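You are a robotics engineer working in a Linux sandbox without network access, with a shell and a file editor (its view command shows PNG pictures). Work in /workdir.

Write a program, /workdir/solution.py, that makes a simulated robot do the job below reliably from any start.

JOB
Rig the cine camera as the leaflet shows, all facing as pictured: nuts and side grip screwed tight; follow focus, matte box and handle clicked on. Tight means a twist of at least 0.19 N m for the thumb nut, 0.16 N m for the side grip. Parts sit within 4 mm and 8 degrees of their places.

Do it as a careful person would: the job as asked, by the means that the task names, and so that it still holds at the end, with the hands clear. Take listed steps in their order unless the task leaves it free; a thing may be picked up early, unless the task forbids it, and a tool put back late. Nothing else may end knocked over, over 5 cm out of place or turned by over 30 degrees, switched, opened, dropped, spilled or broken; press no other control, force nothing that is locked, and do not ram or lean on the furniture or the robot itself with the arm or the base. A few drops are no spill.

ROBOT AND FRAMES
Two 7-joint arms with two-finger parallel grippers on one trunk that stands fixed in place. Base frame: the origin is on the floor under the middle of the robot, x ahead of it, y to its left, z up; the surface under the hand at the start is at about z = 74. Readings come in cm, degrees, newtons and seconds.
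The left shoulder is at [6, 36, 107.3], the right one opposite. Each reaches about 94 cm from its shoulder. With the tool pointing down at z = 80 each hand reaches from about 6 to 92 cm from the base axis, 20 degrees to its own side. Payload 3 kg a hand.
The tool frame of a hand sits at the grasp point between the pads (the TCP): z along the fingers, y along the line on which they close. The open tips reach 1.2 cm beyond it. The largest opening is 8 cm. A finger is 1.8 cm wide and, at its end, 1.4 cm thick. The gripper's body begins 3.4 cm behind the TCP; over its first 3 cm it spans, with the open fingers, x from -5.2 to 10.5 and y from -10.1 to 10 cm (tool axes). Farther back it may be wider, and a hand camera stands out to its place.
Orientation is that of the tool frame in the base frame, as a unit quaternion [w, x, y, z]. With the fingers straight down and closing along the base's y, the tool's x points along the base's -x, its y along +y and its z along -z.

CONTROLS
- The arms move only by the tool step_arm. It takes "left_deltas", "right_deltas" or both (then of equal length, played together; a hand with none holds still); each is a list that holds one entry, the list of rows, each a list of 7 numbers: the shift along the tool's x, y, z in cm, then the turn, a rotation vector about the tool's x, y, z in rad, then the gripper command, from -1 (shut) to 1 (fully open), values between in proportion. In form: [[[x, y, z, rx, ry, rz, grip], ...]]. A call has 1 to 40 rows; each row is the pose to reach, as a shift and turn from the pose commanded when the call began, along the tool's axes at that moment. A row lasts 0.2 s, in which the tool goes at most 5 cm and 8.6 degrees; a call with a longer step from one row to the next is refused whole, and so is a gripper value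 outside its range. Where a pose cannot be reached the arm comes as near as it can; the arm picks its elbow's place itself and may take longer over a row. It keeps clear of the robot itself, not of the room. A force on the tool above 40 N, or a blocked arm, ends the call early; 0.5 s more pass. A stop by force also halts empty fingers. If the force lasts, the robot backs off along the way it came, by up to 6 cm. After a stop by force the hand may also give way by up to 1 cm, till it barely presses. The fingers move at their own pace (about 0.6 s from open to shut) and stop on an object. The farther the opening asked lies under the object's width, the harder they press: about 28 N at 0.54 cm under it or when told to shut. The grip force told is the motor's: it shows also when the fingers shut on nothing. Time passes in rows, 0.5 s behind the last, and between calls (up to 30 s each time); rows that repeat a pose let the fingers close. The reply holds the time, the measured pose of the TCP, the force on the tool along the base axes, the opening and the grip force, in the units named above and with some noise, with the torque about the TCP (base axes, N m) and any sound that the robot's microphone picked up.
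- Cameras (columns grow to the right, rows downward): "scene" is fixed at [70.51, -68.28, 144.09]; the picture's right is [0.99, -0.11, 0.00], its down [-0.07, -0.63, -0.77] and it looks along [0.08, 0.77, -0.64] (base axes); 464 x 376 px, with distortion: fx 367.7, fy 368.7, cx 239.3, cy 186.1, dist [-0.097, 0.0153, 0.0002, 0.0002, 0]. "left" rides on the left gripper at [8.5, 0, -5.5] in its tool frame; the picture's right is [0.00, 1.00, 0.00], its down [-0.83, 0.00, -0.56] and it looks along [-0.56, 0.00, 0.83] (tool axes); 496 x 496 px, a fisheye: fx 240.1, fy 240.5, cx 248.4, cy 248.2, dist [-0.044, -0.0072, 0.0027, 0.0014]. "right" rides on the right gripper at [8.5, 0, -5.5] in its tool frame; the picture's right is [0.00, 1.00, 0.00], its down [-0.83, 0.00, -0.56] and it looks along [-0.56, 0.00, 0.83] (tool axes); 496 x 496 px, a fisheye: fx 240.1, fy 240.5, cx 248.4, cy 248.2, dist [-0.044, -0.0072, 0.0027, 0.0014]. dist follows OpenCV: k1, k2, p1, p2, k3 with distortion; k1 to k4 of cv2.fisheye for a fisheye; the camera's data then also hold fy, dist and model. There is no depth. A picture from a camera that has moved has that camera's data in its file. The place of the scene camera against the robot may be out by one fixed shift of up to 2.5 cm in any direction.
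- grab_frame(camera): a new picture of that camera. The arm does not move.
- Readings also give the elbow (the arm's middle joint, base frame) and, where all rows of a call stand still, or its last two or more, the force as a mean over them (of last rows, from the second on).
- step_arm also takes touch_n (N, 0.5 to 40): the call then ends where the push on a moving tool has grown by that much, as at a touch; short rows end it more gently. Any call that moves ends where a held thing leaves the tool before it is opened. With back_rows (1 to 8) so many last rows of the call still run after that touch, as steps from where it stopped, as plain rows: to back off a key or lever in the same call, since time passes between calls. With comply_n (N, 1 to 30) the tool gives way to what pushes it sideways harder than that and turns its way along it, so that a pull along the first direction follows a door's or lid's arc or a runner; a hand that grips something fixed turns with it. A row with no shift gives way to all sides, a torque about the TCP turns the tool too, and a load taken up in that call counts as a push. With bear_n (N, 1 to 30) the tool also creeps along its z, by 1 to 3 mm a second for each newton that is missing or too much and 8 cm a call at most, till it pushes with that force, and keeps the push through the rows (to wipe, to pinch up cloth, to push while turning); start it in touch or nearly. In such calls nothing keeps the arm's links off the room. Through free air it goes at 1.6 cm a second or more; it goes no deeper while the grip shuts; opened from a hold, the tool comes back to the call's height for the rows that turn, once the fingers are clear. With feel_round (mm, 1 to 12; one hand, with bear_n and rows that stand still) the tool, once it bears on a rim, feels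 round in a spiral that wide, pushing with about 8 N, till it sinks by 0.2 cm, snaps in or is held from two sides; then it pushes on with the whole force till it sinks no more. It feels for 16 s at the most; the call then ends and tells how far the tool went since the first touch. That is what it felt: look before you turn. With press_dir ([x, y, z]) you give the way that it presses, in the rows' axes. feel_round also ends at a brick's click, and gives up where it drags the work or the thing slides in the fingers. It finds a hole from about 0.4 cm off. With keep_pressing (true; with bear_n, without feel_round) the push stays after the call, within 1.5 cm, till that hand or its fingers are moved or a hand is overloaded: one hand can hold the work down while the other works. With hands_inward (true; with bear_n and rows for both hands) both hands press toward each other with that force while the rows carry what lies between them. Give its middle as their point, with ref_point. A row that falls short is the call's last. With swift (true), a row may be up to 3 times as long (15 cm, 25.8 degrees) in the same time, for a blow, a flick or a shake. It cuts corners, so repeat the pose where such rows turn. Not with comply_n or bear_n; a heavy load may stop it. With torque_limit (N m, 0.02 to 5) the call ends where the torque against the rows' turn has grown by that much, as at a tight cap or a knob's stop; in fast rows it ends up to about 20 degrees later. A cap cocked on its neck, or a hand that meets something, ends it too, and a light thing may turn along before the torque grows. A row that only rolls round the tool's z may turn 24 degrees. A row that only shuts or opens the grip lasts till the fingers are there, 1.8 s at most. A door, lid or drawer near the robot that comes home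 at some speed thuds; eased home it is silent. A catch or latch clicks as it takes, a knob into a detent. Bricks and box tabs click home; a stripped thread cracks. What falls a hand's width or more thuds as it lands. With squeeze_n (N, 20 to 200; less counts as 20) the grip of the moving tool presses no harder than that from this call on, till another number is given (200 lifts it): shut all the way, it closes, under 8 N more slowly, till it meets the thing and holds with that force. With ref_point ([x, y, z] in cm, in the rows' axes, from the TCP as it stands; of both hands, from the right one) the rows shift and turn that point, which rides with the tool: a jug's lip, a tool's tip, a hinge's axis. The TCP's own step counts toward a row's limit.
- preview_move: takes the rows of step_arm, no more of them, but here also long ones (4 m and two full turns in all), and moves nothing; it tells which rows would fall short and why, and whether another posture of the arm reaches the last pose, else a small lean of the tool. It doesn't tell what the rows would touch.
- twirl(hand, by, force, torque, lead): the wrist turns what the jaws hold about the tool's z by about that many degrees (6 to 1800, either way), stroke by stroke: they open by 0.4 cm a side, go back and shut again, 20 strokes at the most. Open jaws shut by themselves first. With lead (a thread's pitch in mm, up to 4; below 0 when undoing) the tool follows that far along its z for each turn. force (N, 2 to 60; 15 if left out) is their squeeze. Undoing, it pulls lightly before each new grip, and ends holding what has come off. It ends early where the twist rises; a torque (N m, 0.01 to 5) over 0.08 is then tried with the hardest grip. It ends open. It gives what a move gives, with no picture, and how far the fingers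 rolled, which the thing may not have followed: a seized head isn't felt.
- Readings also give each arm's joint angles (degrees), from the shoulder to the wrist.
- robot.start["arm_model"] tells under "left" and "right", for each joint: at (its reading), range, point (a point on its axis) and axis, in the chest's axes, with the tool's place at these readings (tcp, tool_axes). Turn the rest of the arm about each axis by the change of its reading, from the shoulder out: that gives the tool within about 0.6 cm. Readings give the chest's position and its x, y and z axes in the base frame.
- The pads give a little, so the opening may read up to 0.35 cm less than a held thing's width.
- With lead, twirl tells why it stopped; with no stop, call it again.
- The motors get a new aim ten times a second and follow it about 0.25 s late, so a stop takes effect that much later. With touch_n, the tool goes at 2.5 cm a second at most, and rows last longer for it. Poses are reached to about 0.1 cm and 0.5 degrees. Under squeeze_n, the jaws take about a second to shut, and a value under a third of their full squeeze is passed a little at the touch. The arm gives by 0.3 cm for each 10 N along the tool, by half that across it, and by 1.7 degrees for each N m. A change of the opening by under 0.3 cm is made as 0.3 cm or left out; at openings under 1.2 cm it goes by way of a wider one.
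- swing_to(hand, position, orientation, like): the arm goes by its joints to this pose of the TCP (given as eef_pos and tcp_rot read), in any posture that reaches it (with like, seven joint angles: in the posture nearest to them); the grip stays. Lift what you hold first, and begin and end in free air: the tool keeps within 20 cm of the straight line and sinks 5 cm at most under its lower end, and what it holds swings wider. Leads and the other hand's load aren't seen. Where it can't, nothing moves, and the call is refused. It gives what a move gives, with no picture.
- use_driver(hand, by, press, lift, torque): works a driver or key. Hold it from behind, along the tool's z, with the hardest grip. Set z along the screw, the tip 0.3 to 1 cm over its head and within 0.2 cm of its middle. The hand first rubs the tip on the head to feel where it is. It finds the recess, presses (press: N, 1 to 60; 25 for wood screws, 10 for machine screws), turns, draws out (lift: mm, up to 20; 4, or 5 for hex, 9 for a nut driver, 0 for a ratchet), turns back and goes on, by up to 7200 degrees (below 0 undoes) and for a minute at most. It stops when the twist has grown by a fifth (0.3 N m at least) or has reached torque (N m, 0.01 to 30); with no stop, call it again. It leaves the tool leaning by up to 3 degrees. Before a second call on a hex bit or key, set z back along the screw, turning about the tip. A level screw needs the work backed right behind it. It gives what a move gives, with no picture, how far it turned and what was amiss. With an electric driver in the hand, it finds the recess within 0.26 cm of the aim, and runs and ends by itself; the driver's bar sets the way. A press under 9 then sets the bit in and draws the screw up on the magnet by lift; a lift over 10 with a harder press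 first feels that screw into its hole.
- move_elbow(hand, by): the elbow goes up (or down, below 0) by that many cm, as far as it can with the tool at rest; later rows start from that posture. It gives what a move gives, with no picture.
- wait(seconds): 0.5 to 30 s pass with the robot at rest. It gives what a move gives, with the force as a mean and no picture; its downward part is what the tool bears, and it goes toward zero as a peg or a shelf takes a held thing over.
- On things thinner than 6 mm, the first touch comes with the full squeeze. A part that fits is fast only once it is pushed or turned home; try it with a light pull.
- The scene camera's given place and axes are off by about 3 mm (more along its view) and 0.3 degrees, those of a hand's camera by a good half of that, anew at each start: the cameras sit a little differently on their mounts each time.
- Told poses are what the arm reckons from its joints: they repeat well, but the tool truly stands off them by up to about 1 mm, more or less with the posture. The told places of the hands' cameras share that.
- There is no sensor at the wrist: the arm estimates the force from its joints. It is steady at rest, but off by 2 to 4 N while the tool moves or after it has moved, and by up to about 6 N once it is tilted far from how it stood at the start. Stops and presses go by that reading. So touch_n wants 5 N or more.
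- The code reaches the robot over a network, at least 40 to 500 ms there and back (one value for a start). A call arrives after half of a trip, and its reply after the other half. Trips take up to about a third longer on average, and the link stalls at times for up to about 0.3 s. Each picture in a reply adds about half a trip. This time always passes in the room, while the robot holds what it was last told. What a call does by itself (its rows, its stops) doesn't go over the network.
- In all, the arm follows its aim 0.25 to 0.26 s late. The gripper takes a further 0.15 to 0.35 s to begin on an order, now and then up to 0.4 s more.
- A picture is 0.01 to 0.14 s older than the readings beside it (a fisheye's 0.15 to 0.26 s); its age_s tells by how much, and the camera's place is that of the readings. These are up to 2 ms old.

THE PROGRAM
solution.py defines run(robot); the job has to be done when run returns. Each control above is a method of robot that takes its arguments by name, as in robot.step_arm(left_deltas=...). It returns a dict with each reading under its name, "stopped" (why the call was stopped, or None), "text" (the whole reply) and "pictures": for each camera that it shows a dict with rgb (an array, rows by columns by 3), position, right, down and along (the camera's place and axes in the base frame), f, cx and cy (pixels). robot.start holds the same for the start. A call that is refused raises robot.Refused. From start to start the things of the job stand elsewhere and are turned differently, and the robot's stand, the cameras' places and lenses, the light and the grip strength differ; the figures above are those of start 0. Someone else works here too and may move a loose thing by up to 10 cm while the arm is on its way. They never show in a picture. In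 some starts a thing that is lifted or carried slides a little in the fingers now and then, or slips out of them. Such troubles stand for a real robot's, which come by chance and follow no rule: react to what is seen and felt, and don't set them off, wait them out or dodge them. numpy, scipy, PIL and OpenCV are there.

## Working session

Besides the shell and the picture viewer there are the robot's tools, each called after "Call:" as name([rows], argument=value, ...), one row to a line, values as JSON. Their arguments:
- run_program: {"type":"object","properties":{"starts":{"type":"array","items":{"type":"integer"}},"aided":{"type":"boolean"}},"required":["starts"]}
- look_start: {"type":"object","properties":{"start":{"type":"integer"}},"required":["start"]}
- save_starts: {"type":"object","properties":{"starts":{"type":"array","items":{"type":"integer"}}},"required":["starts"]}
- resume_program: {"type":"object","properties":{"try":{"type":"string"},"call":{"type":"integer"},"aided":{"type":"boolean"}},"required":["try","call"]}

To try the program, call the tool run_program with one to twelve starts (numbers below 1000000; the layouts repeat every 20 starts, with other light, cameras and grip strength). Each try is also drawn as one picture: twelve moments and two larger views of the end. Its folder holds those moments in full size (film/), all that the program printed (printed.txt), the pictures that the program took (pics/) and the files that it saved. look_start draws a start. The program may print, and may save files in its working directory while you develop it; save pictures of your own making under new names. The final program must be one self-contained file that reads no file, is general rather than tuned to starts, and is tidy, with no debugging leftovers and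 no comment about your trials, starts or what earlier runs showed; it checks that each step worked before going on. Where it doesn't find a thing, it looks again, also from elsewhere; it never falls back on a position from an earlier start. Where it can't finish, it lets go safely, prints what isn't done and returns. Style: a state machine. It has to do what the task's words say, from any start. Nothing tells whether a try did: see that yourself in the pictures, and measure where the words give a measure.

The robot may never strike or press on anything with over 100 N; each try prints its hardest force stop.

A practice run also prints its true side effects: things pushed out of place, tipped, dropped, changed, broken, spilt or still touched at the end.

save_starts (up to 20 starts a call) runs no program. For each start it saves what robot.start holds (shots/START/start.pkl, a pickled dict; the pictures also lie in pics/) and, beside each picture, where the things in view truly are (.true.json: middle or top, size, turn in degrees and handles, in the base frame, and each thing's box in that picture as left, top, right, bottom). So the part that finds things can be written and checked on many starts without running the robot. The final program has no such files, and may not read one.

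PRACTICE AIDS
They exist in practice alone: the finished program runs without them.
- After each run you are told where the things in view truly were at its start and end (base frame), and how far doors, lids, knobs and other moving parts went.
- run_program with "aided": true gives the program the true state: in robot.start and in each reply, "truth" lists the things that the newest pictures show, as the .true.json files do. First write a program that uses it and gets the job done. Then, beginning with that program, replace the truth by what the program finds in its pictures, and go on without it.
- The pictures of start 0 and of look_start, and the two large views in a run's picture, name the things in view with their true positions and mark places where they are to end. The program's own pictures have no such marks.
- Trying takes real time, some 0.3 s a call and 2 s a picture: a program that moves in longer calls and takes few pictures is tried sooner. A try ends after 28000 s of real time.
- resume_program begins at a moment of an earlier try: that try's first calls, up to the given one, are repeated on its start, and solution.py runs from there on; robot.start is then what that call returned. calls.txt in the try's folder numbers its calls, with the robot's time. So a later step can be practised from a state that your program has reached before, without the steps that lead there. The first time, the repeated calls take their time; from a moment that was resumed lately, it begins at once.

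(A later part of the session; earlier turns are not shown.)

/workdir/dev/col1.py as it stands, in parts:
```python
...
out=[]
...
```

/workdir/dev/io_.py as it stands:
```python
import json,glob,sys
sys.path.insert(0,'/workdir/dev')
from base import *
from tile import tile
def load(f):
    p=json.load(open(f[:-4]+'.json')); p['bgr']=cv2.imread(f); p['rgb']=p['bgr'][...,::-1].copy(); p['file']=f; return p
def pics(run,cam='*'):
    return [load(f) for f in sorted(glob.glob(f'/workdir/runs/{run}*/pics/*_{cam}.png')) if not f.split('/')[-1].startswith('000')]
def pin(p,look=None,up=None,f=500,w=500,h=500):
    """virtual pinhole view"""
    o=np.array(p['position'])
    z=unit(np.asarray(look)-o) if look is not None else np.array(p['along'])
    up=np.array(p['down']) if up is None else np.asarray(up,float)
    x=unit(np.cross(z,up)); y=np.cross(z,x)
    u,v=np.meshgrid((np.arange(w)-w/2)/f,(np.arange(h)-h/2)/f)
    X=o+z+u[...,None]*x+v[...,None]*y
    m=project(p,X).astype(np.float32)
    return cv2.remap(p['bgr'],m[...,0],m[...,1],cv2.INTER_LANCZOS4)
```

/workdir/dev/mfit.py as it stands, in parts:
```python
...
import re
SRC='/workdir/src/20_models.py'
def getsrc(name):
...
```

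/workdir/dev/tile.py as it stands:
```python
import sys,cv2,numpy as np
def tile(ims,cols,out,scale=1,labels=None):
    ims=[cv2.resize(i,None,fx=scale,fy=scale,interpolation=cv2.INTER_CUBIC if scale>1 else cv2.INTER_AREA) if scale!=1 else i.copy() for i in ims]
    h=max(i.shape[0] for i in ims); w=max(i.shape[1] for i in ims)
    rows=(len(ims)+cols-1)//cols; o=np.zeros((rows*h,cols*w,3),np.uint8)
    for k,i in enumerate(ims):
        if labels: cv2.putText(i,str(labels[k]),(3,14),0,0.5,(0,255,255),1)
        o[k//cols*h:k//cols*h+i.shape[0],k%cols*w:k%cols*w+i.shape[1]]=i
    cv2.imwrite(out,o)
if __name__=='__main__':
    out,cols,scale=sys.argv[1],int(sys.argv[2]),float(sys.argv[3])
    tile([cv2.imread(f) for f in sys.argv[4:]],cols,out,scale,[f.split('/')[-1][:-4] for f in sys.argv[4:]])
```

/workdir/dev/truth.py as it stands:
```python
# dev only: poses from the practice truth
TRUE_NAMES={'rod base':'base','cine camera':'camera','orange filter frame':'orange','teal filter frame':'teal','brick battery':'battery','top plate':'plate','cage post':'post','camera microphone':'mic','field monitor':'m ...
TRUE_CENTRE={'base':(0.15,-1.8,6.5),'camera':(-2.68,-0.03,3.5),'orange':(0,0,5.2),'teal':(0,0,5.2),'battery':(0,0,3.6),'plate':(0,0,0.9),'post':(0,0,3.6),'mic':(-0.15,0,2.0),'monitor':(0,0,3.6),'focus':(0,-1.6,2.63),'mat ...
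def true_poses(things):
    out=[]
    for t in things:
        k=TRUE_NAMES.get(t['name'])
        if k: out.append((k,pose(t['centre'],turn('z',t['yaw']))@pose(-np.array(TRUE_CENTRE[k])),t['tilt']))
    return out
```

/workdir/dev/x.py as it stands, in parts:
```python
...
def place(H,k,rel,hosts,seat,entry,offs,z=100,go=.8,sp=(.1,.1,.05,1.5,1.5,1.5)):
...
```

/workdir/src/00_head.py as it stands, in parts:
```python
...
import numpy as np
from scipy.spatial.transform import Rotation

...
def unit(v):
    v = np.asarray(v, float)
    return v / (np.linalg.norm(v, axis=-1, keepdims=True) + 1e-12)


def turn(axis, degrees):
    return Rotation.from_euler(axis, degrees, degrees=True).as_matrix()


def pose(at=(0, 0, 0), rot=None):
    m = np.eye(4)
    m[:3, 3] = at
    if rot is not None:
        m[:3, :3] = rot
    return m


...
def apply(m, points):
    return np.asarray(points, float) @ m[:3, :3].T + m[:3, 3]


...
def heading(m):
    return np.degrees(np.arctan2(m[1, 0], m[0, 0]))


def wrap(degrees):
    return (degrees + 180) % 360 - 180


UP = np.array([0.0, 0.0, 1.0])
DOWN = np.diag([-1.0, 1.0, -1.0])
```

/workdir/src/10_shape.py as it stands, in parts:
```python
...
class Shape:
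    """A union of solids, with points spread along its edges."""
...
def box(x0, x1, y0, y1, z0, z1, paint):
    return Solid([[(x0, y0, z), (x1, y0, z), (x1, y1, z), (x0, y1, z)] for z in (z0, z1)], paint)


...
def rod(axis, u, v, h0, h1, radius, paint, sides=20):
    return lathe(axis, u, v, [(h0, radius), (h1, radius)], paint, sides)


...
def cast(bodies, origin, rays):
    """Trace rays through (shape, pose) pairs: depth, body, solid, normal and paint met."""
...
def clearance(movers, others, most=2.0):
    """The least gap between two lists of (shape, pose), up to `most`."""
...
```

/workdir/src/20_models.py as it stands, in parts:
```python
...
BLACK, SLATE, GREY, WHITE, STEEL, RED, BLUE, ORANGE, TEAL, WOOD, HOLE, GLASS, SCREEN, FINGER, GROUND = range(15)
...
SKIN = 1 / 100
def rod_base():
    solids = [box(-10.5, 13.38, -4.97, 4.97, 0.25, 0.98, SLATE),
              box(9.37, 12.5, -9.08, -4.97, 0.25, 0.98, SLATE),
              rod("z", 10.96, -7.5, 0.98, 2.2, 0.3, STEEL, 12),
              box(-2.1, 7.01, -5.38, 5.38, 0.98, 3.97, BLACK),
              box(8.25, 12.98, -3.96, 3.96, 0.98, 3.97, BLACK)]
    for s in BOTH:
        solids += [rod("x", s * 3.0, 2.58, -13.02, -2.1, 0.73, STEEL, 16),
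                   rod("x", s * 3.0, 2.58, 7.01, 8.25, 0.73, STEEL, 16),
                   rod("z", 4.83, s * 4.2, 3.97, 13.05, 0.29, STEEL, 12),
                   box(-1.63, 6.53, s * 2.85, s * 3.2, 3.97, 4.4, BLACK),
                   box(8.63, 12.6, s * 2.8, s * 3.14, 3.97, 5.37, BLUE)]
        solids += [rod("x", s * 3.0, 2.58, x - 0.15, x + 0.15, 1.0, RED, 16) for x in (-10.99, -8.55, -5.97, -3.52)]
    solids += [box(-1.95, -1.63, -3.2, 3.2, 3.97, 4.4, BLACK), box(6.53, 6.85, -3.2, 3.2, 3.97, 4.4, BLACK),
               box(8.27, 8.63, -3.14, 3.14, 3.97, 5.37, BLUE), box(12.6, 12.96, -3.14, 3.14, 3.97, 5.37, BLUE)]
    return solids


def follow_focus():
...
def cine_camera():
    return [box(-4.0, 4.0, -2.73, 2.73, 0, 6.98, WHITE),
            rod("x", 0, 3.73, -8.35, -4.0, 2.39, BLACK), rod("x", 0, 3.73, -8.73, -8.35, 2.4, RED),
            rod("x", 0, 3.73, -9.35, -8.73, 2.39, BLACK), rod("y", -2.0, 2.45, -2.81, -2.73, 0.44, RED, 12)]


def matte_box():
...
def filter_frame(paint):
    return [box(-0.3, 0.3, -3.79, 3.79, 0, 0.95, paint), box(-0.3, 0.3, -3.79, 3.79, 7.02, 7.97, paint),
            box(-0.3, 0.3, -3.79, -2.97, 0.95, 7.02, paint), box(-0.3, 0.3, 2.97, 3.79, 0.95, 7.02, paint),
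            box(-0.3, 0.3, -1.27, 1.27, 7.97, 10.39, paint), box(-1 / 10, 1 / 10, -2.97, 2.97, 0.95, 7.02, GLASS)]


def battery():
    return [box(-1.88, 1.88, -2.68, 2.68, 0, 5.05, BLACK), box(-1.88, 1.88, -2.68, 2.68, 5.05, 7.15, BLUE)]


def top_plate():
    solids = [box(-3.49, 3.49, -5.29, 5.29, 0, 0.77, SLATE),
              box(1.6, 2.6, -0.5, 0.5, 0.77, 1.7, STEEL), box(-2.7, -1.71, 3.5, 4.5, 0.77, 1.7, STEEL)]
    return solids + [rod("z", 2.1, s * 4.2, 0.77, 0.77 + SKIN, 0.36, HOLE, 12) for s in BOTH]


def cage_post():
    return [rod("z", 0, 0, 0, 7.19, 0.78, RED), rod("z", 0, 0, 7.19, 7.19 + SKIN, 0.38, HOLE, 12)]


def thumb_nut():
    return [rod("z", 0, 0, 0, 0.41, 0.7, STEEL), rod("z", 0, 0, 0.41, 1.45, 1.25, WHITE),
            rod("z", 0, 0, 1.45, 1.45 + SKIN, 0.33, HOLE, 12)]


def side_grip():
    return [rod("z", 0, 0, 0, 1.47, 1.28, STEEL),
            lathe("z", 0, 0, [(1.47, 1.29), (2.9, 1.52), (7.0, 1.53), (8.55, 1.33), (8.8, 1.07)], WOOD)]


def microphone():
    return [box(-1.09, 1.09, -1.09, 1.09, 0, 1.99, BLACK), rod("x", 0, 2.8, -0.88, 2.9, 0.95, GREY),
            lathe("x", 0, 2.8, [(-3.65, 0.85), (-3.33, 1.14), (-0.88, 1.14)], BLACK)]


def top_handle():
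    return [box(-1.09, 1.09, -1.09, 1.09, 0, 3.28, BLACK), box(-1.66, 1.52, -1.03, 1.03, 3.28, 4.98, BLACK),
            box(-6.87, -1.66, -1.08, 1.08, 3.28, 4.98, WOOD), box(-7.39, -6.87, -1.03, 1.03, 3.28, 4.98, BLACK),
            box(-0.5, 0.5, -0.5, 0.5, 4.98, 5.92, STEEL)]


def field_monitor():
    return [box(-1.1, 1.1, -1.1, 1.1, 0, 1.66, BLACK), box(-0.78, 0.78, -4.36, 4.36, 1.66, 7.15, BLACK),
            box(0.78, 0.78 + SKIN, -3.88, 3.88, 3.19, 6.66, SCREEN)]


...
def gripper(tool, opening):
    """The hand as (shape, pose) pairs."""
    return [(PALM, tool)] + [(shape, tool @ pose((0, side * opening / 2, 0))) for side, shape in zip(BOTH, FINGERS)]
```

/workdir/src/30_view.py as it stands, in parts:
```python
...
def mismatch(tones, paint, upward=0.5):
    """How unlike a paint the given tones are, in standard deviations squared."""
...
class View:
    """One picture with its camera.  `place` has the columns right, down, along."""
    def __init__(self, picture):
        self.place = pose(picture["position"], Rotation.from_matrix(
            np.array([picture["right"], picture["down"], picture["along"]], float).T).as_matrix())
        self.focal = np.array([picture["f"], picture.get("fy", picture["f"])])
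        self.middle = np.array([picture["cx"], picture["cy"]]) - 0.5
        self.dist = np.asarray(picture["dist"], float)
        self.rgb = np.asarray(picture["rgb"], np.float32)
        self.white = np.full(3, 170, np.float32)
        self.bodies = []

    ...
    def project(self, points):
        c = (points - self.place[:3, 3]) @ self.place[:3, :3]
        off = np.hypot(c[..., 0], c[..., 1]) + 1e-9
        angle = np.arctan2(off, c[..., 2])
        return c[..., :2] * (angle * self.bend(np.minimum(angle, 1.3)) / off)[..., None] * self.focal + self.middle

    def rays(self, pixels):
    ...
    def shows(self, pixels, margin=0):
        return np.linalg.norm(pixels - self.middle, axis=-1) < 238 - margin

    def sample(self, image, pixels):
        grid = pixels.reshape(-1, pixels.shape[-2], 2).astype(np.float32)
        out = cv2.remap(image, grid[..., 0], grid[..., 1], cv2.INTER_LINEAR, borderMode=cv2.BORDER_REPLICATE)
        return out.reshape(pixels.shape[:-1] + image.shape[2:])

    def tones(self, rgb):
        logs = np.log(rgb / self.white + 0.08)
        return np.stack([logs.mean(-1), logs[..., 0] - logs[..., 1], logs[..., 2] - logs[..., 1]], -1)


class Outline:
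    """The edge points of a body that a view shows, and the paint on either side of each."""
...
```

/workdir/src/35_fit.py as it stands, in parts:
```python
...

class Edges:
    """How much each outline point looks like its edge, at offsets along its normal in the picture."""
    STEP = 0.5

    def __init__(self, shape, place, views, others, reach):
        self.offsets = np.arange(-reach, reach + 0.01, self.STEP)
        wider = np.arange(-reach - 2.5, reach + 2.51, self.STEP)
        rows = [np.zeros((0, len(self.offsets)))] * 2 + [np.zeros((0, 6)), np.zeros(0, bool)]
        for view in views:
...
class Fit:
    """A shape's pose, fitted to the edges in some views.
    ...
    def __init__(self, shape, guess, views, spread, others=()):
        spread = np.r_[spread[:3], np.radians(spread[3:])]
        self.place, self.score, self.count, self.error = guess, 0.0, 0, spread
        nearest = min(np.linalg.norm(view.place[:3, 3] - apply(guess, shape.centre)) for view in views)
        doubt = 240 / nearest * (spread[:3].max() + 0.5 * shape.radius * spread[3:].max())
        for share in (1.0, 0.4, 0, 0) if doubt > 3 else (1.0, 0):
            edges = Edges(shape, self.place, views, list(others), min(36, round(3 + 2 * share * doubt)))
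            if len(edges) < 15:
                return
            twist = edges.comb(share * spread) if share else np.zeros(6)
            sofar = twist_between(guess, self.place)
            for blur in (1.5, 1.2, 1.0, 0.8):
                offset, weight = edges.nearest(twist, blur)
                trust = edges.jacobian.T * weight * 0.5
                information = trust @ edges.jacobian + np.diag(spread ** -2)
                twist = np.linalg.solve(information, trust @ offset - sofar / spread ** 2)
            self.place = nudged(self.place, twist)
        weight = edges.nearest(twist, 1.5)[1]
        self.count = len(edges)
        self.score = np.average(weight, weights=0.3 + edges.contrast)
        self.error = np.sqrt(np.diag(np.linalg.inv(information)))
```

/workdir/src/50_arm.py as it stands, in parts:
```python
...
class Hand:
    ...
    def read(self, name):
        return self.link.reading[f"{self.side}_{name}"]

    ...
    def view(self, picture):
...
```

View /workdir/v/a.png

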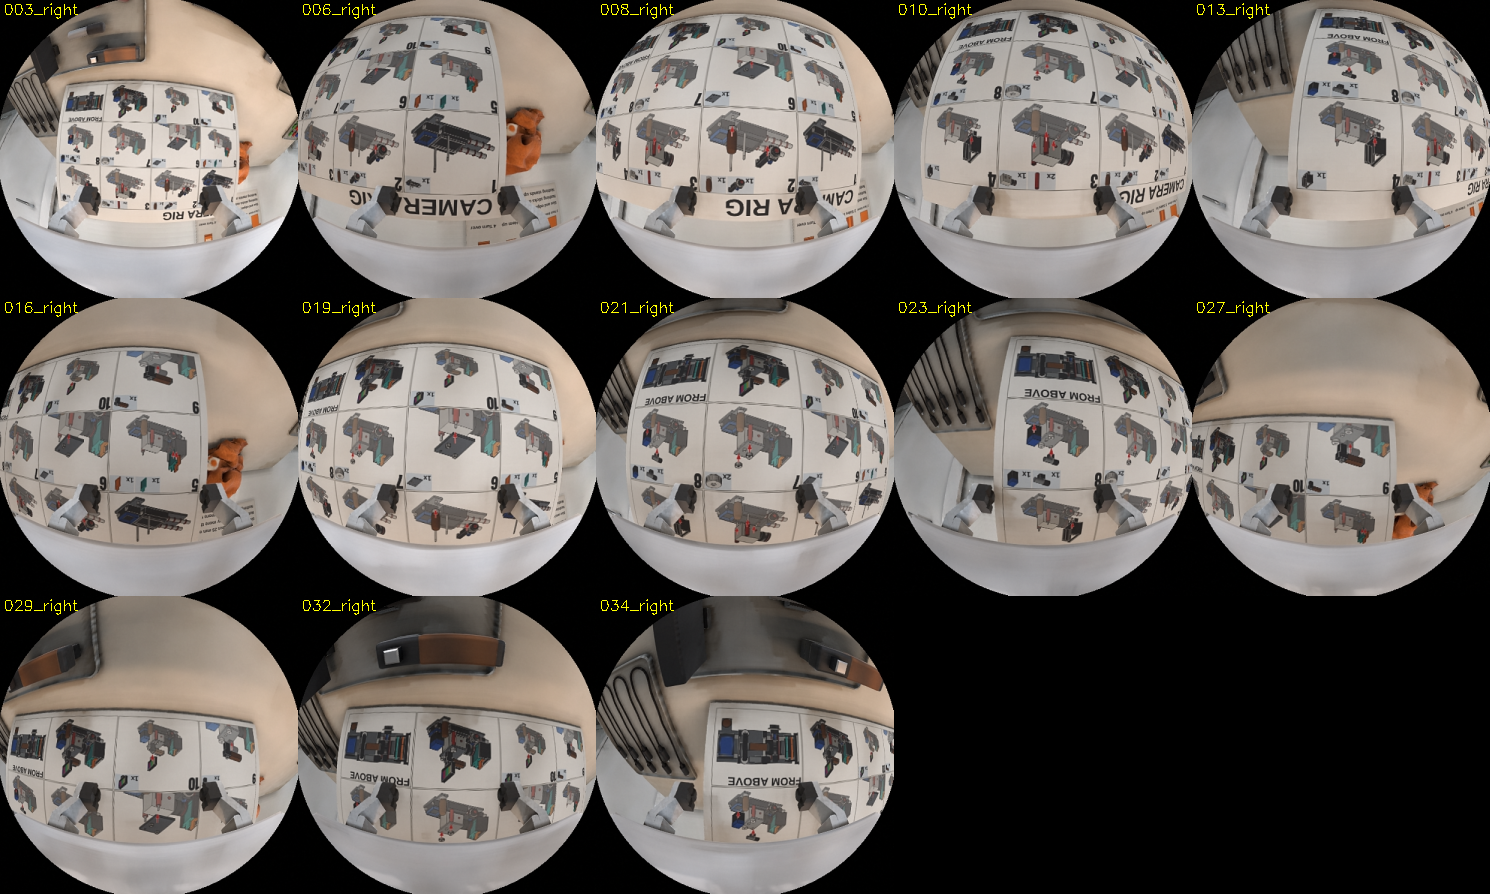

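```bash
cd /workdir && cat > dev/t2.py <<'E'
from lib import *
a=cv2.imread('runs/003_start14/pics/023_right.png'); b=cv2.imread('runs/003_start14/pics/032_right.png')
c=lambda im,x,y,r: cv2.resize(cv2.rotate(im[y-r:y+r,x-r:x+r],cv2.ROTATE_180),(600,600),interpolation=cv2.INTER_CUBIC)
tile([views.gam(c(a,270,250,85),.7),views.gam(c(b,275,250,75),.6)],2,'v/a.png')
for d in sorted(glob.glob('runs/018_*')):
    L=pickle.load(open(d+'/log.pkl','rb')); out={'left':[],'right':[]}
    for side,r,g in L[1:]:
        v=View(g['pictures'][side]); im=cv2.GaussianBlur(v.rgb,(0,0),1.5)
        px=np.stack(np.meshgrid(np.arange(20,480,4),np.arange(20,330,4)),-1).astype(float); px=px[v.shows(px,20)]
        c=v.sample(im,px[None])[0]; lg=np.log(c+8); w=np.median(lg[lg.mean(1)>np.percentile(lg.mean(1),60)],0)
        for _ in range(8):
            e=lg-w; m=e.mean(1); k=np.exp(-.5*((m/.12)**2+(((e-m[:,None])/.02)**2).sum(1))); w=k@lg/k.sum()
        palm=np.median(v.rgb[420:460,200:300].reshape(-1,3),0)
        out[side].append('%s/%d'%(' '.join('%d'%x for x in np.exp(w)-8),palm[1]))
    print(d[-2:],' | '.join(out['left']),' || ',' | '.join(out['right']))
E
python3 dev/t2.py
```

```text
20 148 140 129/152 | 156 145 132/158 | 167 155 141/173 | 163 153 142/181  ||  186 182 170/189 | 191 187 175/175 | 176 173 163/177 | 192 187 175/214
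22 203 199 189/208 | 179 171 159/179 | 199 185 169/202 | 202 188 172/215  ||  172 170 162/183 | 160 160 154/161 | 154 152 147/171 | 179 173 162/188
23 224 214 201/236 | 225 211 195/229 | 247 230 210/242 | 217 207 194/227  ||  236 225 208/214 | 219 209 194/188 | 237 228 211/208 | 235 221 204/218
24 202 197 186/216 | 202 190 174/216 | 225 208 189/233 | 237 219 200/254  ||  159 150 138/169 | 153 146 135/151 | 150 141 130/157 | 175 160 144/182
28 183 182 168/198 | 204 198 177/215 | 193 183 163/200 | 219 209 187/227  ||  173 166 152/181 | 173 168 156/163 | 161 155 144/169 | 203 188 169/195
29 148 152 143/173 | 147 150 141/172 | 157 153 139/176 | 160 157 143/174  ||  156 157 150/163 | 158 158 150/145 | 157 152 141/145 | 163 158 147/173
30 206 195 184/186 | 210 193 175/188 | 217 198 179/195 | 209 193 178/211  ||  198 189 178/173 | 180 171 160/145 | 181 173 163/158 | 175 166 157/156
32 187 183 172/217 | 156 148 135/177 | 198 184 167/210 | 170 166 157/196  ||  174 163 147/185 | 193 182 165/193 | 205 193 174/214 | 181 166 148/191
33 187 186 171/201 | 192 188 171/214 | 199 185 162/199 | 187 185 170/201  ||  184 177 157/187 | 167 165 149/168 | 132 129 116/155 | 195 184 161/187
35 180 179 164/201 | 186 182 165/211 | 173 167 149/196 | 187 186 171/212  ||  184 174 155/189 | 170 161 144/179 | 169 160 143/184 | 176 166 146/193
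38 193 186 166/209 | 204 195 174/205 | 200 190 168/209 | 193 182 160/205  ||  175 168 157/164 | 161 155 145/146 | 154 148 140/149 | 179 170 159/175
39 233 226 215/249 | 244 233 217/254 | 241 227 210/254 | 226 210 194/246  ||  179 172 165/177 | 161 156 150/150 | 170 162 155/167 | 188 177 168/187
```

View /workdir/v/a.png

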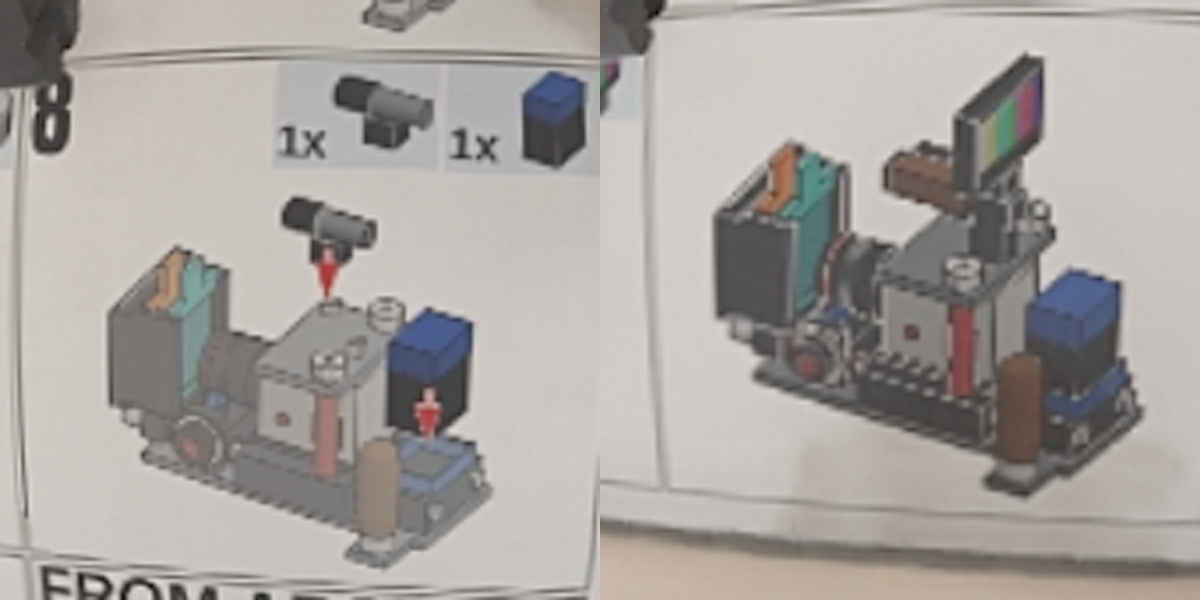

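```bash
cd /workdir && cat > dev/sv.py <<'E'
from lib import *
class FakeLink:
    def __init__(s,S): s.reading=S
def white_of(v):
    px=np.stack(np.meshgrid(np.arange(12,490,6.),np.arange(12,400,6.)),-1).reshape(-1,2)
    px=px[v.shows(px,20)]; rays=v.rays(px)
    ok=(rays[:,2]<-0.35)&(cast(v.bodies,v.place[:3,3],rays)[1]<0)
    lg=np.log(v.sample(cv2.blur(v.rgb,(3,3)),px[ok][None])[0]+8); w=np.median(lg[lg.mean(1)>np.percentile(lg.mean(1),65)],0)
    for _ in range(8):
        e=lg-w; m=e.mean(1); k=np.exp(-.5*((m/.12)**2+(((e-m[:,None])/.02)**2).sum(1))); w=k@lg/k.sum()
    return (np.exp(w)-8).astype(np.float32)
def survey(n):
    L=pickle.load(open(f'runs/018_start{n}/log.pkl','rb')); lk=FakeLink(L[0][1]); H={s:Hand(lk,s) for s in('left','right')}; vs=[]; th=[]
    for side,r,g in L[1:]:
        lk.reading=r; v=H[side].view(g['pictures'][side]); v.bodies=sum((gripper(h.tool,h.opening) for h in H.values()),[]); v.white=white_of(v); vs.append(v)
        for t in g['truth']:
            t=dict(t); t.pop('box',None)
            if not any(t['name']==u['name'] and np.abs(np.array(t['centre'])-u['centre']).max()<.3 for u in th): th.append(t)
    return vs,th
STARTS=[20,22,23,24,28,29,30,32,33,35,38,39]
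E
cat > dev/t3.py <<'E'
from sv import *
ims=[]
X,Y=np.meshgrid(np.arange(115,25,-.5),np.arange(80,-80,-.5),indexing='ij')
P=np.stack([X,Y,np.full_like(X,74)],-1)
for n in STARTS[:6]:
    vs,th=survey(n); acc=np.zeros(P.shape); W=np.zeros(P.shape[:2])
    for v in vs:
        px=v.project(P); t=v.tones(v.sample(cv2.blur(v.rgb,(3,3)),px))
        dd=unit(P-v.place[:3,3]); hid=cast(v.bodies,v.place[:3,3],dd.reshape(-1,3))[1].reshape(W.shape)>=0
        q=dd[...,2]**4*v.shows(px,10)*~hid
        acc+=t*q[...,None]; W+=q
    t=acc/(W[...,None]+1e-9)
    for ch in (128+t[...,0]*250,128+(t[...,2]-t[...,1])*1000): ims.append(cv2.applyColorMap(np.clip(ch,0,255).astype(np.uint8),cv2.COLORMAP_JET))
tile(ims,4,'v/a.png',1.2)
E
python3 dev/t3.py
```

```text
(no output)
```

View /workdir/v/a.png

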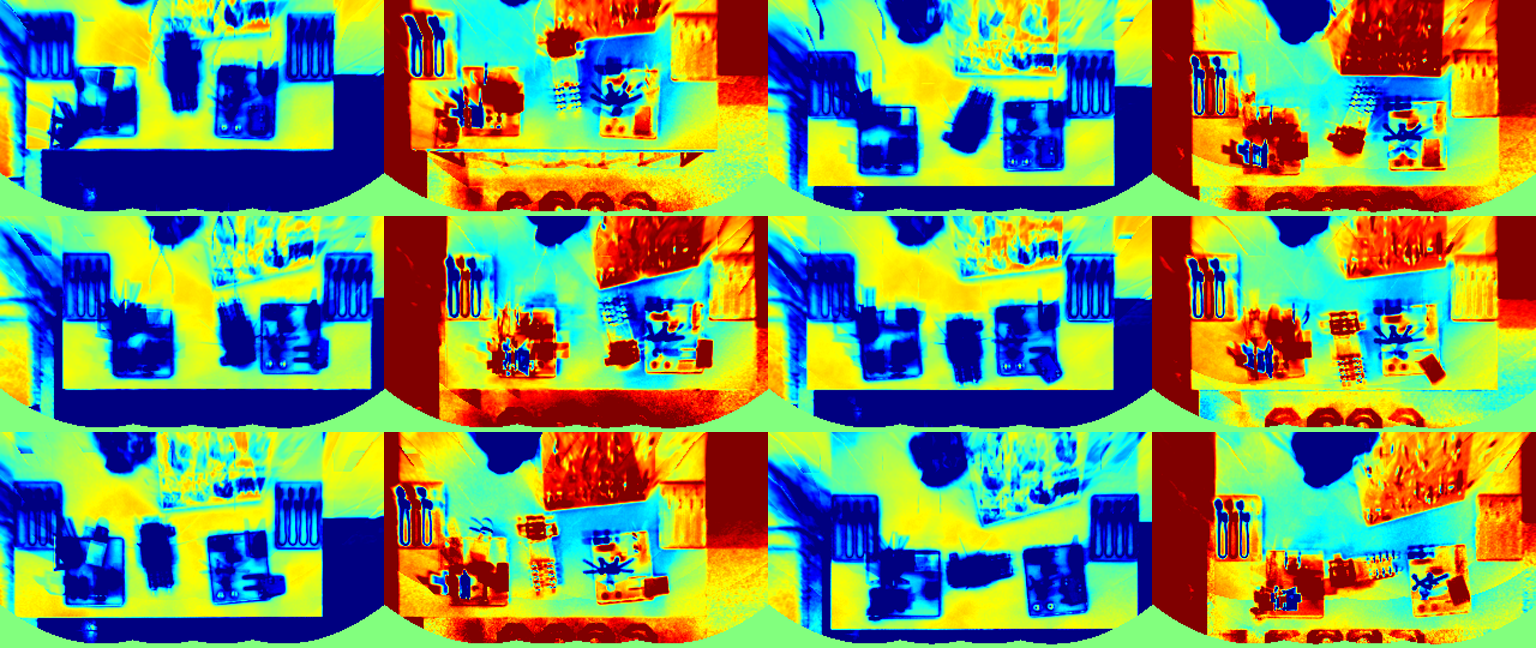

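```bash
cd /workdir && python3 - <<'E'
import re
s=open('src/20_models.py').read()
s=s.replace('''    return [box(-1.88, 1.88, -2.68, 2.68, 0, 5.05, BLACK), box(-1.88, 1.88, -2.68, 2.68, 5.05, 7.15, BLUE)]''','''    return [box(-1.88, 1.88, -2.68, 2.68, 0, 5.05, BLACK), box(-1.88, 1.88, -2.68, 2.68, 5.05, 7.15, BLUE),
            box(-1.3, 1.3, -2.68 - SKIN, -2.68, 2.9, 3.5, GREY)]''')
s=s.replace('''                   rod("x", s * 3.0, 2.58, 7.01, 8.25, 0.73, STEEL, 16),''','''                   rod("x", s * 3.0, 2.58, 7.01, 13.4, 0.73, STEEL, 16),
                   box(-10, 13, s * 3.5, s * 4.5, 0, 0.25, BLACK),''')
open('src/20_models.py','w').write(s)
s=open('src/00_head.py').read()
s=s.replace("from scipy.spatial.transform","from scipy.ndimage import distance_transform_edt\nfrom scipy.spatial import ConvexHull\nfrom scipy.spatial.transform")
s=s.replace("UP = np.array","TABLE = 74.0\nUP = np.array")
open('src/00_head.py','w').write(s)
E
cat > src/25_kinds.py <<'E'


class Pinch:
    """Where the fingers close on a part: along `axis`, on `width` cm round `centre`.

    An inside pinch enters a hollow with the fingers closer together and then spreads them.
    """

    def __init__(self, axis, centre, width, inside=False, mounts=True):
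        self.axis, self.centre, self.width = np.eye(3)["xyz".index(axis)], np.array(centre, float), width
        self.inside, self.mounts = inside, mounts


class Kind:
    """A sort of part.  `fold` counts the turns about its z that leave it the same (0: any)."""

    def __init__(self, solids, pinches, fold=1):
        self.shape, self.pinches, self.fold = Shape(solids), pinches, fold
        self.rests = self.find_rests()
        self.patterns = {}

    def find_rests(self):
        """The poses in which the part lies steadily on a level top, the upright one first."""
        corners = self.shape.corners
        volumes = [ConvexHull(solid.corners).volume for solid in self.shape.solids]
        mass = np.average([solid.corners.mean(0) for solid in self.shape.solids], 0, volumes)
        hull = ConvexHull(corners)
        depths = -hull.equations @ np.r_[mass, 1]
        downs = [-UP]
        for k in np.argsort(depths):
            down = hull.equations[k, :3]
            steady = depths[k] <= depths[hull.equations[:, :3] @ down > 0.97].min() + 1e-6
            inside = (hull.equations @ np.r_[mass + (depths[k] - 1e-3) * down, 1] < 0).all()
            if steady and inside and not any(self.alike(down, other) for other in downs):
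                downs.append(down)
        rots = [Rotation.align_vectors([-UP], [down])[0].as_matrix() for down in downs]
        spans = [corners @ rot.T for rot in rots]
        return [pose(-np.r_[(s.min(0) + s.max(0))[:2] / 2, s[:, 2].min()], rot) for rot, s in zip(rots, spans)]

    def alike(self, one, other):
        """Whether two directions in the part's frame are about the same to it."""
        if not self.fold:
            return abs(np.arccos(np.clip(one[2], -1, 1)) - np.arccos(np.clip(other[2], -1, 1))) < 0.4
        return any(one @ turn("z", 360 * k / self.fold) @ other > 0.92 for k in range(self.fold))


BASE = Kind(rod_base(), [Pinch("x", (2.45, 0, 5.25), 5.25, inside=True)])
FOCUS = Kind(follow_focus(), [Pinch("x", (0, 0, 2.0), 1.76), Pinch("y", (0, -5.13, 3.9), 5.2, mounts=False)])
GRIP = Kind(side_grip(), [Pinch("y", (0, 0, 8.9), 2.9)], fold=0)
POST = Kind(cage_post(), [Pinch("y", (0, 0, 6.3), 1.56)], fold=0)
CAMERA = Kind(cine_camera(), [Pinch("y", (-1.5, 0, 5.8), 5.5)])
MATTE = Kind(matte_box(), [Pinch("y", (0.88, 0, 10.3), 3.9, inside=True)])
TEAL_FILTER, ORANGE_FILTER = (Kind(filter_frame(paint), [Pinch("y", (0, 0, 9.6), 2.55)], fold=2) for paint in (TEAL, ORANGE))
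PLATE = Kind(top_plate(), [Pinch("x", (0, 0, 1.25), 6.98)])
NUT = Kind(thumb_nut(), [Pinch("y", (0, 0, 1.6), 2.5)], fold=0)
MIC = Kind(microphone(), [Pinch("y", (0, 0, 2.8), 2.18)])
BATTERY = Kind(battery(), [Pinch("y", (0, 0, 6.0), 5.36), Pinch("x", (0, 0, 6.0), 3.76)])
HANDLE = Kind(top_handle(), [Pinch("y", (0, 0, 4.0), 2.1)])
MONITOR = Kind(field_monitor(), [Pinch("x", (0, 0, 6.0), 1.56)])
E
cat > src/40_find.py <<'E'


# ---------------------------------------------------------------- finding things on the table

class Grid:
    """Square cells over a level rectangle."""

    def __init__(self, low, high, size):
        self.low, self.size = np.array(low, float), size
        self.cells = np.stack(np.meshgrid(*(np.arange(a, b, size) for a, b in zip(low, high)), indexing="ij"), -1)
        self.shape = self.cells.shape[:2]

    def points(self, z):
        return np.dstack([self.cells, np.full(self.shape, z)])

    def index(self, points):
        at = np.round((points[..., :2] - self.low) / self.size).astype(int)
        return tuple(np.moveaxis(np.clip(at, 0, np.array(self.shape) - 1), -1, 0))

    def footprint(self, bodies, margin=0.0):
        covered = np.zeros(self.shape, np.uint8)
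        for shape, place in bodies:
            for solid in shape.solids:
                at = np.round((apply(place, solid.corners)[:, 1::-1] - self.low[::-1]) / self.size).astype(np.int32)
                cv2.fillConvexPoly(covered, cv2.convexHull(at), 1)
        return distance_transform_edt(covered == 0) * self.size <= margin if bodies else covered > 0


class Ground:
    """A map of the table: where it is bare, and how high the trays and the leaflet may stand."""

    def __init__(self, views, bodies):
        self.grid = grid = Grid((20, -80), (115, 80), 0.7)
        cells = grid.points(TABLE)
        total, weight = np.zeros(cells.shape), np.zeros(grid.shape)
        for view in views:
            rays, pixels = unit(cells - view.place[:3, 3]), view.project(cells)
            hidden = cast(view.bodies + bodies, view.place[:3, 3], rays.reshape(-1, 3))[1].reshape(grid.shape) >= 0
            hidden = cv2.dilate(hidden.astype(np.uint8), np.ones((3, 3)))
            worth = rays[..., 2] ** 4 * view.shows(pixels, 10) * (hidden == 0)
            total += worth[..., None] * view.tones(view.sample(cv2.blur(view.rgb, (3, 3)), pixels))
            weight += worth
        covered = grid.footprint(bodies, 1.5)
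        tones = np.where(weight[..., None] > 0, total / (weight[..., None] + 1e-9), -1)
        light, cool = tones[..., 0], cv2.blur(tones[..., 2] - tones[..., 1], (3, 3))
        bare = (np.abs(light) < 0.3) & (np.abs(cool + 0.025) < 0.095)
        bare = bare[tuple(distance_transform_edt(covered, return_indices=True)[1])]
        self.bare = cv2.morphologyEx(bare.astype(np.uint8), cv2.MORPH_OPEN, np.ones((5, 5))) > 0
        paper = ~self.bare & ~covered & (cv2.blur(light, (5, 5)) > -0.3)
        paper = cv2.morphologyEx(paper.astype(np.uint8), cv2.MORPH_OPEN, np.ones((5, 5)))
        paper = cv2.morphologyEx(paper, cv2.MORPH_CLOSE, np.ones((11, 11)))
        self.tall = np.minimum(2.0 * distance_transform_edt(paper) * grid.size, 27)
        self.room = distance_transform_edt(self.bare) * grid.size

    def headroom(self, bodies):
        """How far the bodies stay above the leaflet."""
        points = np.vstack([apply(place, shape.wire) for shape, place in bodies])
        tall = self.tall[self.grid.index(points)]
        return np.min((points[:, 2] - TABLE - tall)[tall > 0], initial=np.inf)

    def margin(self, points):
        """How far the points lie inside the bare part of the table."""
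        return self.room[self.grid.index(points)].min(-1)


def pattern(kind, rest):
    """What a resting part shows from above, as points with their paint or their edge's bearing."""
    if rest not in kind.patterns:
        shape, place = kind.shape, kind.rests[rest]
        random = np.random.default_rng(0)
        inner = apply(place, np.vstack([random.dirichlet(np.full(len(s.corners), 0.2), 6 + int(12 * s.radius)) @ s.corners
                                        for s in shape.solids]))
        eyes = [turn("z", bearing) @ (16, 0, 35) for bearing in range(0, 360, 45)]
        seen = np.array([cast([(shape, place)], eye, unit(inner - eye))[4] for eye in eyes])
        paints = [paint for paint in np.unique(seen) if 0 <= paint <= WOOD]
        spots = []
        for paint in paints:
            steady = random.permutation(inner[(seen == paint).sum(0) >= 7])
            spots += [(*point, paint) for point in steady[:int(np.sqrt(len(steady)) * 1.5)]]
        above = View({"position": (0, 0, 200), "right": (1, 0, 0), "down": (0, -1, 0), "along": (0, 0, -1),
                      "f": 2400, "cx": 0, "cy": 0, "dist": np.zeros(4), "rgb": 0})
        outline = Outline(above, shape, place, [], 50)
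        bearings = np.degrees(np.arctan2(-outline.normals[:, 1], outline.normals[:, 0]))
        kind.patterns[rest] = np.array(spots), np.c_[apply(place, outline.points), bearings]
    return kind.patterns[rest]


class Search:
    """Looks for parts in a rectangle of the table, by letting paints and edges vote."""
    LEVEL, PAD = 0.5, 32

    def __init__(self, views, low, high):
        self.views, self.grid, self.layers, self.pictures = views, Grid(low, high, 0.5), {}, []
        for view in views:
            soft = cv2.GaussianBlur(view.rgb, (0, 0), 1.2)[::2, ::2]
            pixels = 2.0 * np.indices(soft.shape[:2])[::-1].transpose(1, 2, 0)
            rays = view.rays(pixels[::2, ::2])
            clear = cast(view.bodies, view.place[:3, 3], rays.reshape(-1, 3))[1].reshape(rays.shape[:2]) < 0
            clear = cv2.resize(cv2.erode(clear.astype(np.uint8), np.ones((5, 5))), soft.shape[1::-1])
            tones = view.tones(soft)
            likeness = [np.float32(1 / (1 + (mismatch(tones, paint, 0.7) / 5) ** 2)) for paint in range(WOOD + 1)]
            self.pictures.append((np.float32(clear * view.shows(pixels, 4)), np.sqrt(soft / view.white + 0.03), likeness))

    def layer(self, level):
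        """For one height: each paint's likeness, then the edges at four bearings, over all views."""
        if level not in self.layers:
            cells = self.grid.points(TABLE + 0.2 + level * self.LEVEL)
            total, weight = np.zeros((WOOD + 5,) + self.grid.shape, np.float32), 1e-7
            for view, (clear, root, likeness) in zip(self.views, self.pictures):
                pixels, sight = view.project(cells) / 2, cells - view.place[:3, 3]
                worth = view.sample(clear, pixels) * (sight[..., 2] / (sight ** 2).sum(-1) * 20) ** 2
                flat = view.sample(root, pixels)
                dx, dy = cv2.Sobel(flat, -1, 0, 1) / 4, cv2.Sobel(flat, -1, 1, 0) / 4
                slopes = [np.linalg.norm(d, axis=-1) for d in (dx, (dx + dy) * 0.71, dy, (dy - dx) * 0.71)]
                edges = [np.clip((slopes[k] - 0.5 * slopes[k - 2] - 0.02) / 0.16, 0, 1) for k in range(4)]
                total += worth * np.array([view.sample(image, pixels) for image in likeness] + edges)
                weight = weight + worth
            self.layers[level] = np.pad(np.float32(total / weight), [(0, 0)] + [(self.PAD, self.PAD)] * 2)
        return self.layers[level]

    def tally(self, points, channels):
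        total = np.zeros(self.grid.shape, np.float32)
        steps = np.round(points / (self.grid.size, self.grid.size, self.LEVEL)).astype(int) + (self.PAD, self.PAD, 0)
        for (i, j, level), channel in zip(steps, channels):
            total += self.layer(level)[channel, i:i + total.shape[0], j:j + total.shape[1]]
        return total / len(points)

    def guesses(self, kind, rest, others, count):
        """The best-voted poses of a part that rests in the given way, each with its vote."""
        spots, edges = pattern(kind, rest)
        round_part = not kind.fold and abs(kind.rests[rest][2, 2]) > 0.9
        yaws = [0] if round_part else np.arange(0, 360, np.clip(45 / np.abs(edges[:, :2]).max(), 4, 12))
        best, best_yaw = np.zeros(self.grid.shape), np.zeros(self.grid.shape)
        for yaw in yaws:
            spin = turn("z", yaw).T
            bearings = np.round((edges[:, 3] + yaw) / 45).astype(int) % 4
            votes = self.tally(spots[:, :3] @ spin, spots[:, 3].astype(int)) \
                * self.tally(edges[:, :3] @ spin, WOOD + 1 + bearings)
            best_yaw[votes > best] = yaw
            best = np.maximum(best, votes)
        best[self.grid.footprint(others)] *= 0.3
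        found = []
        for _ in range(count):
            cell = np.unravel_index(best.argmax(), best.shape)
            at = self.grid.cells[cell]
            found.append((best[cell], pose((*at, TABLE + 0.2), turn("z", best_yaw[cell])) @ kind.rests[rest]))
            best[np.linalg.norm(self.grid.cells - at, axis=-1) < 0.4 * kind.shape.radius + 0.5] = 0
        return found

    def find(self, kind, others):
        """The best fit of the part, upright if that convinces, else lying in any way."""
        fits = []
        for rests in ([0], range(1, len(kind.rests))):
            guesses = sorted((g for rest in rests for g in self.guesses(kind, rest, others, 4)), key=lambda g: -g[0])
            for vote, guess in guesses[:6]:
                if vote > 0.45 * guesses[0][0]:
                    fits += self.tried(kind, guess, others)
            if max((fit.merit for fit in fits), default=0) > SURE:
                break
        return max(fits, key=lambda fit: fit.merit, default=None)

    def tried(self, kind, guess, others):
        """Fits from a guess and from its half turns."""
        centre = apply(guess, kind.shape.centre)
        views = sorted((view for view in self.views if view.sees(centre)),
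                       key=lambda view: np.linalg.norm(view.place[:3, 3] - centre))[:4]
        if not views:
            return []
        lean = 7 if kind is PLATE or guess[2, 2] < 0.9 else 2
        spread = np.array([0.4, 0.4, 0.3, lean, lean, 5])
        first = Fit(kind.shape, guess, views, spread, others)
        fits = [first]
        if kind.fold == 1 and first.score > 0.25:
            flip = pose(kind.shape.centre, turn("z", 180)) @ pose(-kind.shape.centre)
            if (first.place @ flip)[2, :3] @ first.place[2, :3] > 0.8:
                fits.append(Fit(kind.shape, first.place @ flip, views, spread, others))
        for fit in fits:
            fit.judge(views, others)
        return fits
E
python3 - <<'E'
s=open('/workdir/src/35_fit.py').read()
s=s.replace("self.place, self.score, self.count, self.error = guess, 0.0, 0, spread","self.shape, self.place, self.error = shape, guess, spread\n        self.score, self.merit, self.count = 0.0, 0.0, 0")
s=s.replace("class Edges:","SURE, LIKELY = 0.4, 0.25\n\n\nclass Edges:")
s+='''
    def judge(self, views, others):
        """Set `merit`: the score, lessened where the faces have other colours or the place is taken."""
        likeness = [np.zeros(0)]
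        for view in views:
            corners = view.project(apply(self.place, self.shape.corners))
            low, high = np.maximum(corners.min(0), 0), np.minimum(corners.max(0), 496)
            step = max(1.0, np.sqrt(abs(np.prod(high - low)) / 900))
            pixels = Grid(low, high, step).cells.reshape(-1, 2)
            pixels = pixels[view.shows(pixels, 2)]
            _, body, _, normal, paint = cast([(self.shape, self.place)] + list(others) + view.bodies,
                                             view.place[:3, 3], view.rays(pixels))
            own = (body == 0) & (paint <= WOOD)
            if own.any():
                tones = view.tones(view.sample(view.rgb, pixels[own][None])[0])
                likeness.append(1 / (1 + (mismatch(tones, paint[own], normal[own, 2].clip(0, 1)) / 9) ** 2))
        likeness = np.concatenate(likeness)
        overlap = -clearance([(self.shape, self.place)], list(others), 0)
        self.agreement = likeness.mean() if len(likeness) else 0.0
        self.merit = self.score * self.agreement * (1 if overlap < 0.3 else 0.5)
        return self
'''
open('/workdir/src/35_fit.py','w').write(s)
s=open('/workdir/src/30_view.py').read()
s=s.replace('''    def sample(self''','''    def sees(self, point):
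        """Whether the point lies in the picture, and not behind a hand."""
        eye = self.place[:3, 3]
        return self.shows(self.project(point), 12) and cast(self.bodies, eye, unit([point - eye]))[1][0] < 0

    def balance(self, others):
        """Take the commonest light colour in the picture, the table's, as its white."""
        pixels = np.indices((80, 66)).reshape(2, -1).T * 6.0 + 10
        pixels = pixels[self.shows(pixels, 20)]
        rays = self.rays(pixels)
        free = cast(self.bodies + others, self.place[:3, 3], rays)[1] < 0
        pixels = pixels[free & (rays[:, 2] < -0.35)]
        if len(pixels) > 50:
            logs = np.log(self.sample(cv2.blur(self.rgb, (3, 3)), pixels[None])[0] + 8)
            mode = np.median(logs[logs.mean(1) >= np.percentile(logs.mean(1), 65)], 0)
            for _ in range(8):
                light = (logs - mode).mean(1, keepdims=True)
                near = np.exp(-0.5 * ((light[:, 0] / 0.12) ** 2 + (((logs - mode - light) / 0.02) ** 2).sum(1)))
                mode = np.average(logs, 0, near + 1e-12)
            self.white = np.float32(np.exp(mode) - 8)

    def sample(self''')
open('/workdir/src/30_view.py','w').write(s)
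s=open('/workdir/dev/sv.py').read()
a=s.index('def white_of'); b=s.index('def survey')
s=s[:a]+s[b:]
s=s.replace("v.white=white_of(v)","v.balance([])")
s+='''
KINDS=dict(base=BASE,camera=CAMERA,orange=ORANGE_FILTER,teal=TEAL_FILTER,battery=BATTERY,post=POST,grip=GRIP,handle=HANDLE,matte=MATTE,focus=FOCUS,monitor=MONITOR,mic=MIC,nut=NUT,plate=PLATE)
'''
open('/workdir/dev/sv.py','w').write(s)
E
cat > dev/t4.py <<'E'
from sv import *
if len(sys.argv)<2:
    for k,K in KINDS.items(): print(k,[np.round(r[2,:3],1).tolist() for r in K.rests])
for n in [int(a) for a in sys.argv[1:]] or STARTS[:1]:
    vs,th=survey(n); tr=true_poses(th); t0=time.time(); S=Search(vs,(32,-66),(100,66)); others=[]; line=[]
    for k,K in KINDS.items():
        for _ in range(2 if k in('post','nut') else 1):
            t1=time.time(); f=S.find(K,others); others.append((K.shape,f.place))
            c=apply(f.place,TRUE_CENTRE[k]); e=min(((np.linalg.norm(apply(T,TRUE_CENTRE[k])-c),abs(wrap(heading(T)-heading(f.place))) if t<20 and K.fold==1 else 0,abs(t-np.degrees(np.arccos(f.place[2,2])))) for a,T,t in tr if a==k),default=(9,9,9))
            bad=e[0]>.4 or e[1]>4 or e[2]>4
            line.append('%s%s %.2f*%.2f%s'%('!!' if bad else '',k,f.score,f.agreement,' (%.1f %.0f %.0f)'%e if bad else ''))
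    print(n,'%.0fs'%(time.time()-t0),', '.join(line),flush=True)
    pickle.dump([p for _,p in others],open(f'dev/found{n}.pkl','wb'))
E
python3 dev/t4.py
```

```text
base [[0.0, 0.0, 1.0], [-0.0, -1.0, 0.0], [0.2, 0.9, -0.3], [0.5, 0.0, -0.9], [-0.7, 0.0, -0.7], [-0.6, 0.5, -0.6], [-1.0, 0.0, 0.0], [1.0, 0.0, 0.0]]
camera [[0.0, 0.0, 1.0], [-0.0, -1.0, 0.0], [0.0, 1.0, -0.0], [-0.0, 0.0, -1.0], [-1.0, 0.0, 0.0], [1.0, 0.0, 0.0]]
orange [[0.0, 0.0, 1.0], [1.0, 0.0, 0.0], [0.0, 1.0, 0.0], [0.0, 0.7, -0.7], [-0.0, 0.0, -1.0]]
teal [[0.0, 0.0, 1.0], [1.0, 0.0, 0.0], [0.0, 1.0, 0.0], [0.0, 0.7, -0.7], [-0.0, 0.0, -1.0]]
battery [[0.0, 0.0, 1.0], [-1.0, 0.0, 0.0], [1.0, 0.0, 0.0], [-0.0, -1.0, 0.0], [0.0, 1.0, -0.0], [-0.0, 0.0, -1.0]]
post [[0.0, 0.0, 1.0], [-0.6, -0.8, 0.0], [-0.0, 0.0, -1.0]]
grip [[0.0, 0.0, 1.0], [-1.0, 0.3, 0.0], [-0.0, 0.0, -1.0]]
handle [[0.0, 0.0, 1.0], [0.0, -1.0, 0.0], [0.0, 1.0, -0.0], [0.1, 0.0, -1.0], [0.5, 0.0, 0.9], [-1.0, 0.0, 0.1], [1.0, 0.0, 0.0]]
matte [[0.0, 0.0, 1.0], [-1.0, 0.0, 0.0], [1.0, 0.0, 0.0], [0.7, 0.0, 0.7], [-0.2, -1.0, -0.0], [-0.2, 1.0, -0.0], [-0.0, 0.0, -1.0]]
focus [[0.0, 0.0, 1.0], [-1.0, -0.1, 0.0], [1.0, -0.1, 0.0], [-0.0, -0.3, -0.9], [0.0, 1.0, 0.0], [-0.0, -1.0, 0.0]]
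monitor [[0.0, 0.0, 1.0], [-1.0, 0.0, -0.1], [1.0, 0.0, -0.1], [-0.0, 0.0, -1.0], [0.0, 0.5, 0.9], [-0.0, -0.5, 0.9], [0.0, 1.0, 0.0], [-0.0, -1.0, 0.0]]
mic [[0.0, 0.0, 1.0], [-0.0, -1.0, 0.0], [-0.0, 1.0, 0.0], [-0.0, 0.3, -0.9], [-0.0, -0.3, -0.9], [0.6, 0.0, 0.8], [-0.7, 0.0, 0.7], [1.0, 0.0, 0.0], [-1.0, 0.0, 0.0]]
nut [[0.0, 0.0, 1.0], [-0.0, 0.0, -1.0], [0.3, 1.0, 0.0]]
plate [[0.0, 0.0, 1.0], [0.1, 0.1, -1.0], [1.0, 0.0, 0.0], [-1.0, 0.0, 0.0], [-0.0, -1.0, 0.0], [0.0, 1.0, 0.0]]
20 10s !!base 0.51*0.80 (0.4 0 0), camera 0.56*0.90, orange 0.59*0.84, teal 0.60*0.88, !!battery 0.70*0.92 (0.4 179 0), post 0.64*0.86, post 0.63*0.87, grip 0.56*0.93, handle 0.61*0.89, !!matte 0.69*0.93 (0.5 1 0), focus 0.65*0.87, monitor 0.75*0.87, mic 0.65*0.90, nut 0.71*0.92, nut 0.67*0.95, plate 0.64*0.97
```

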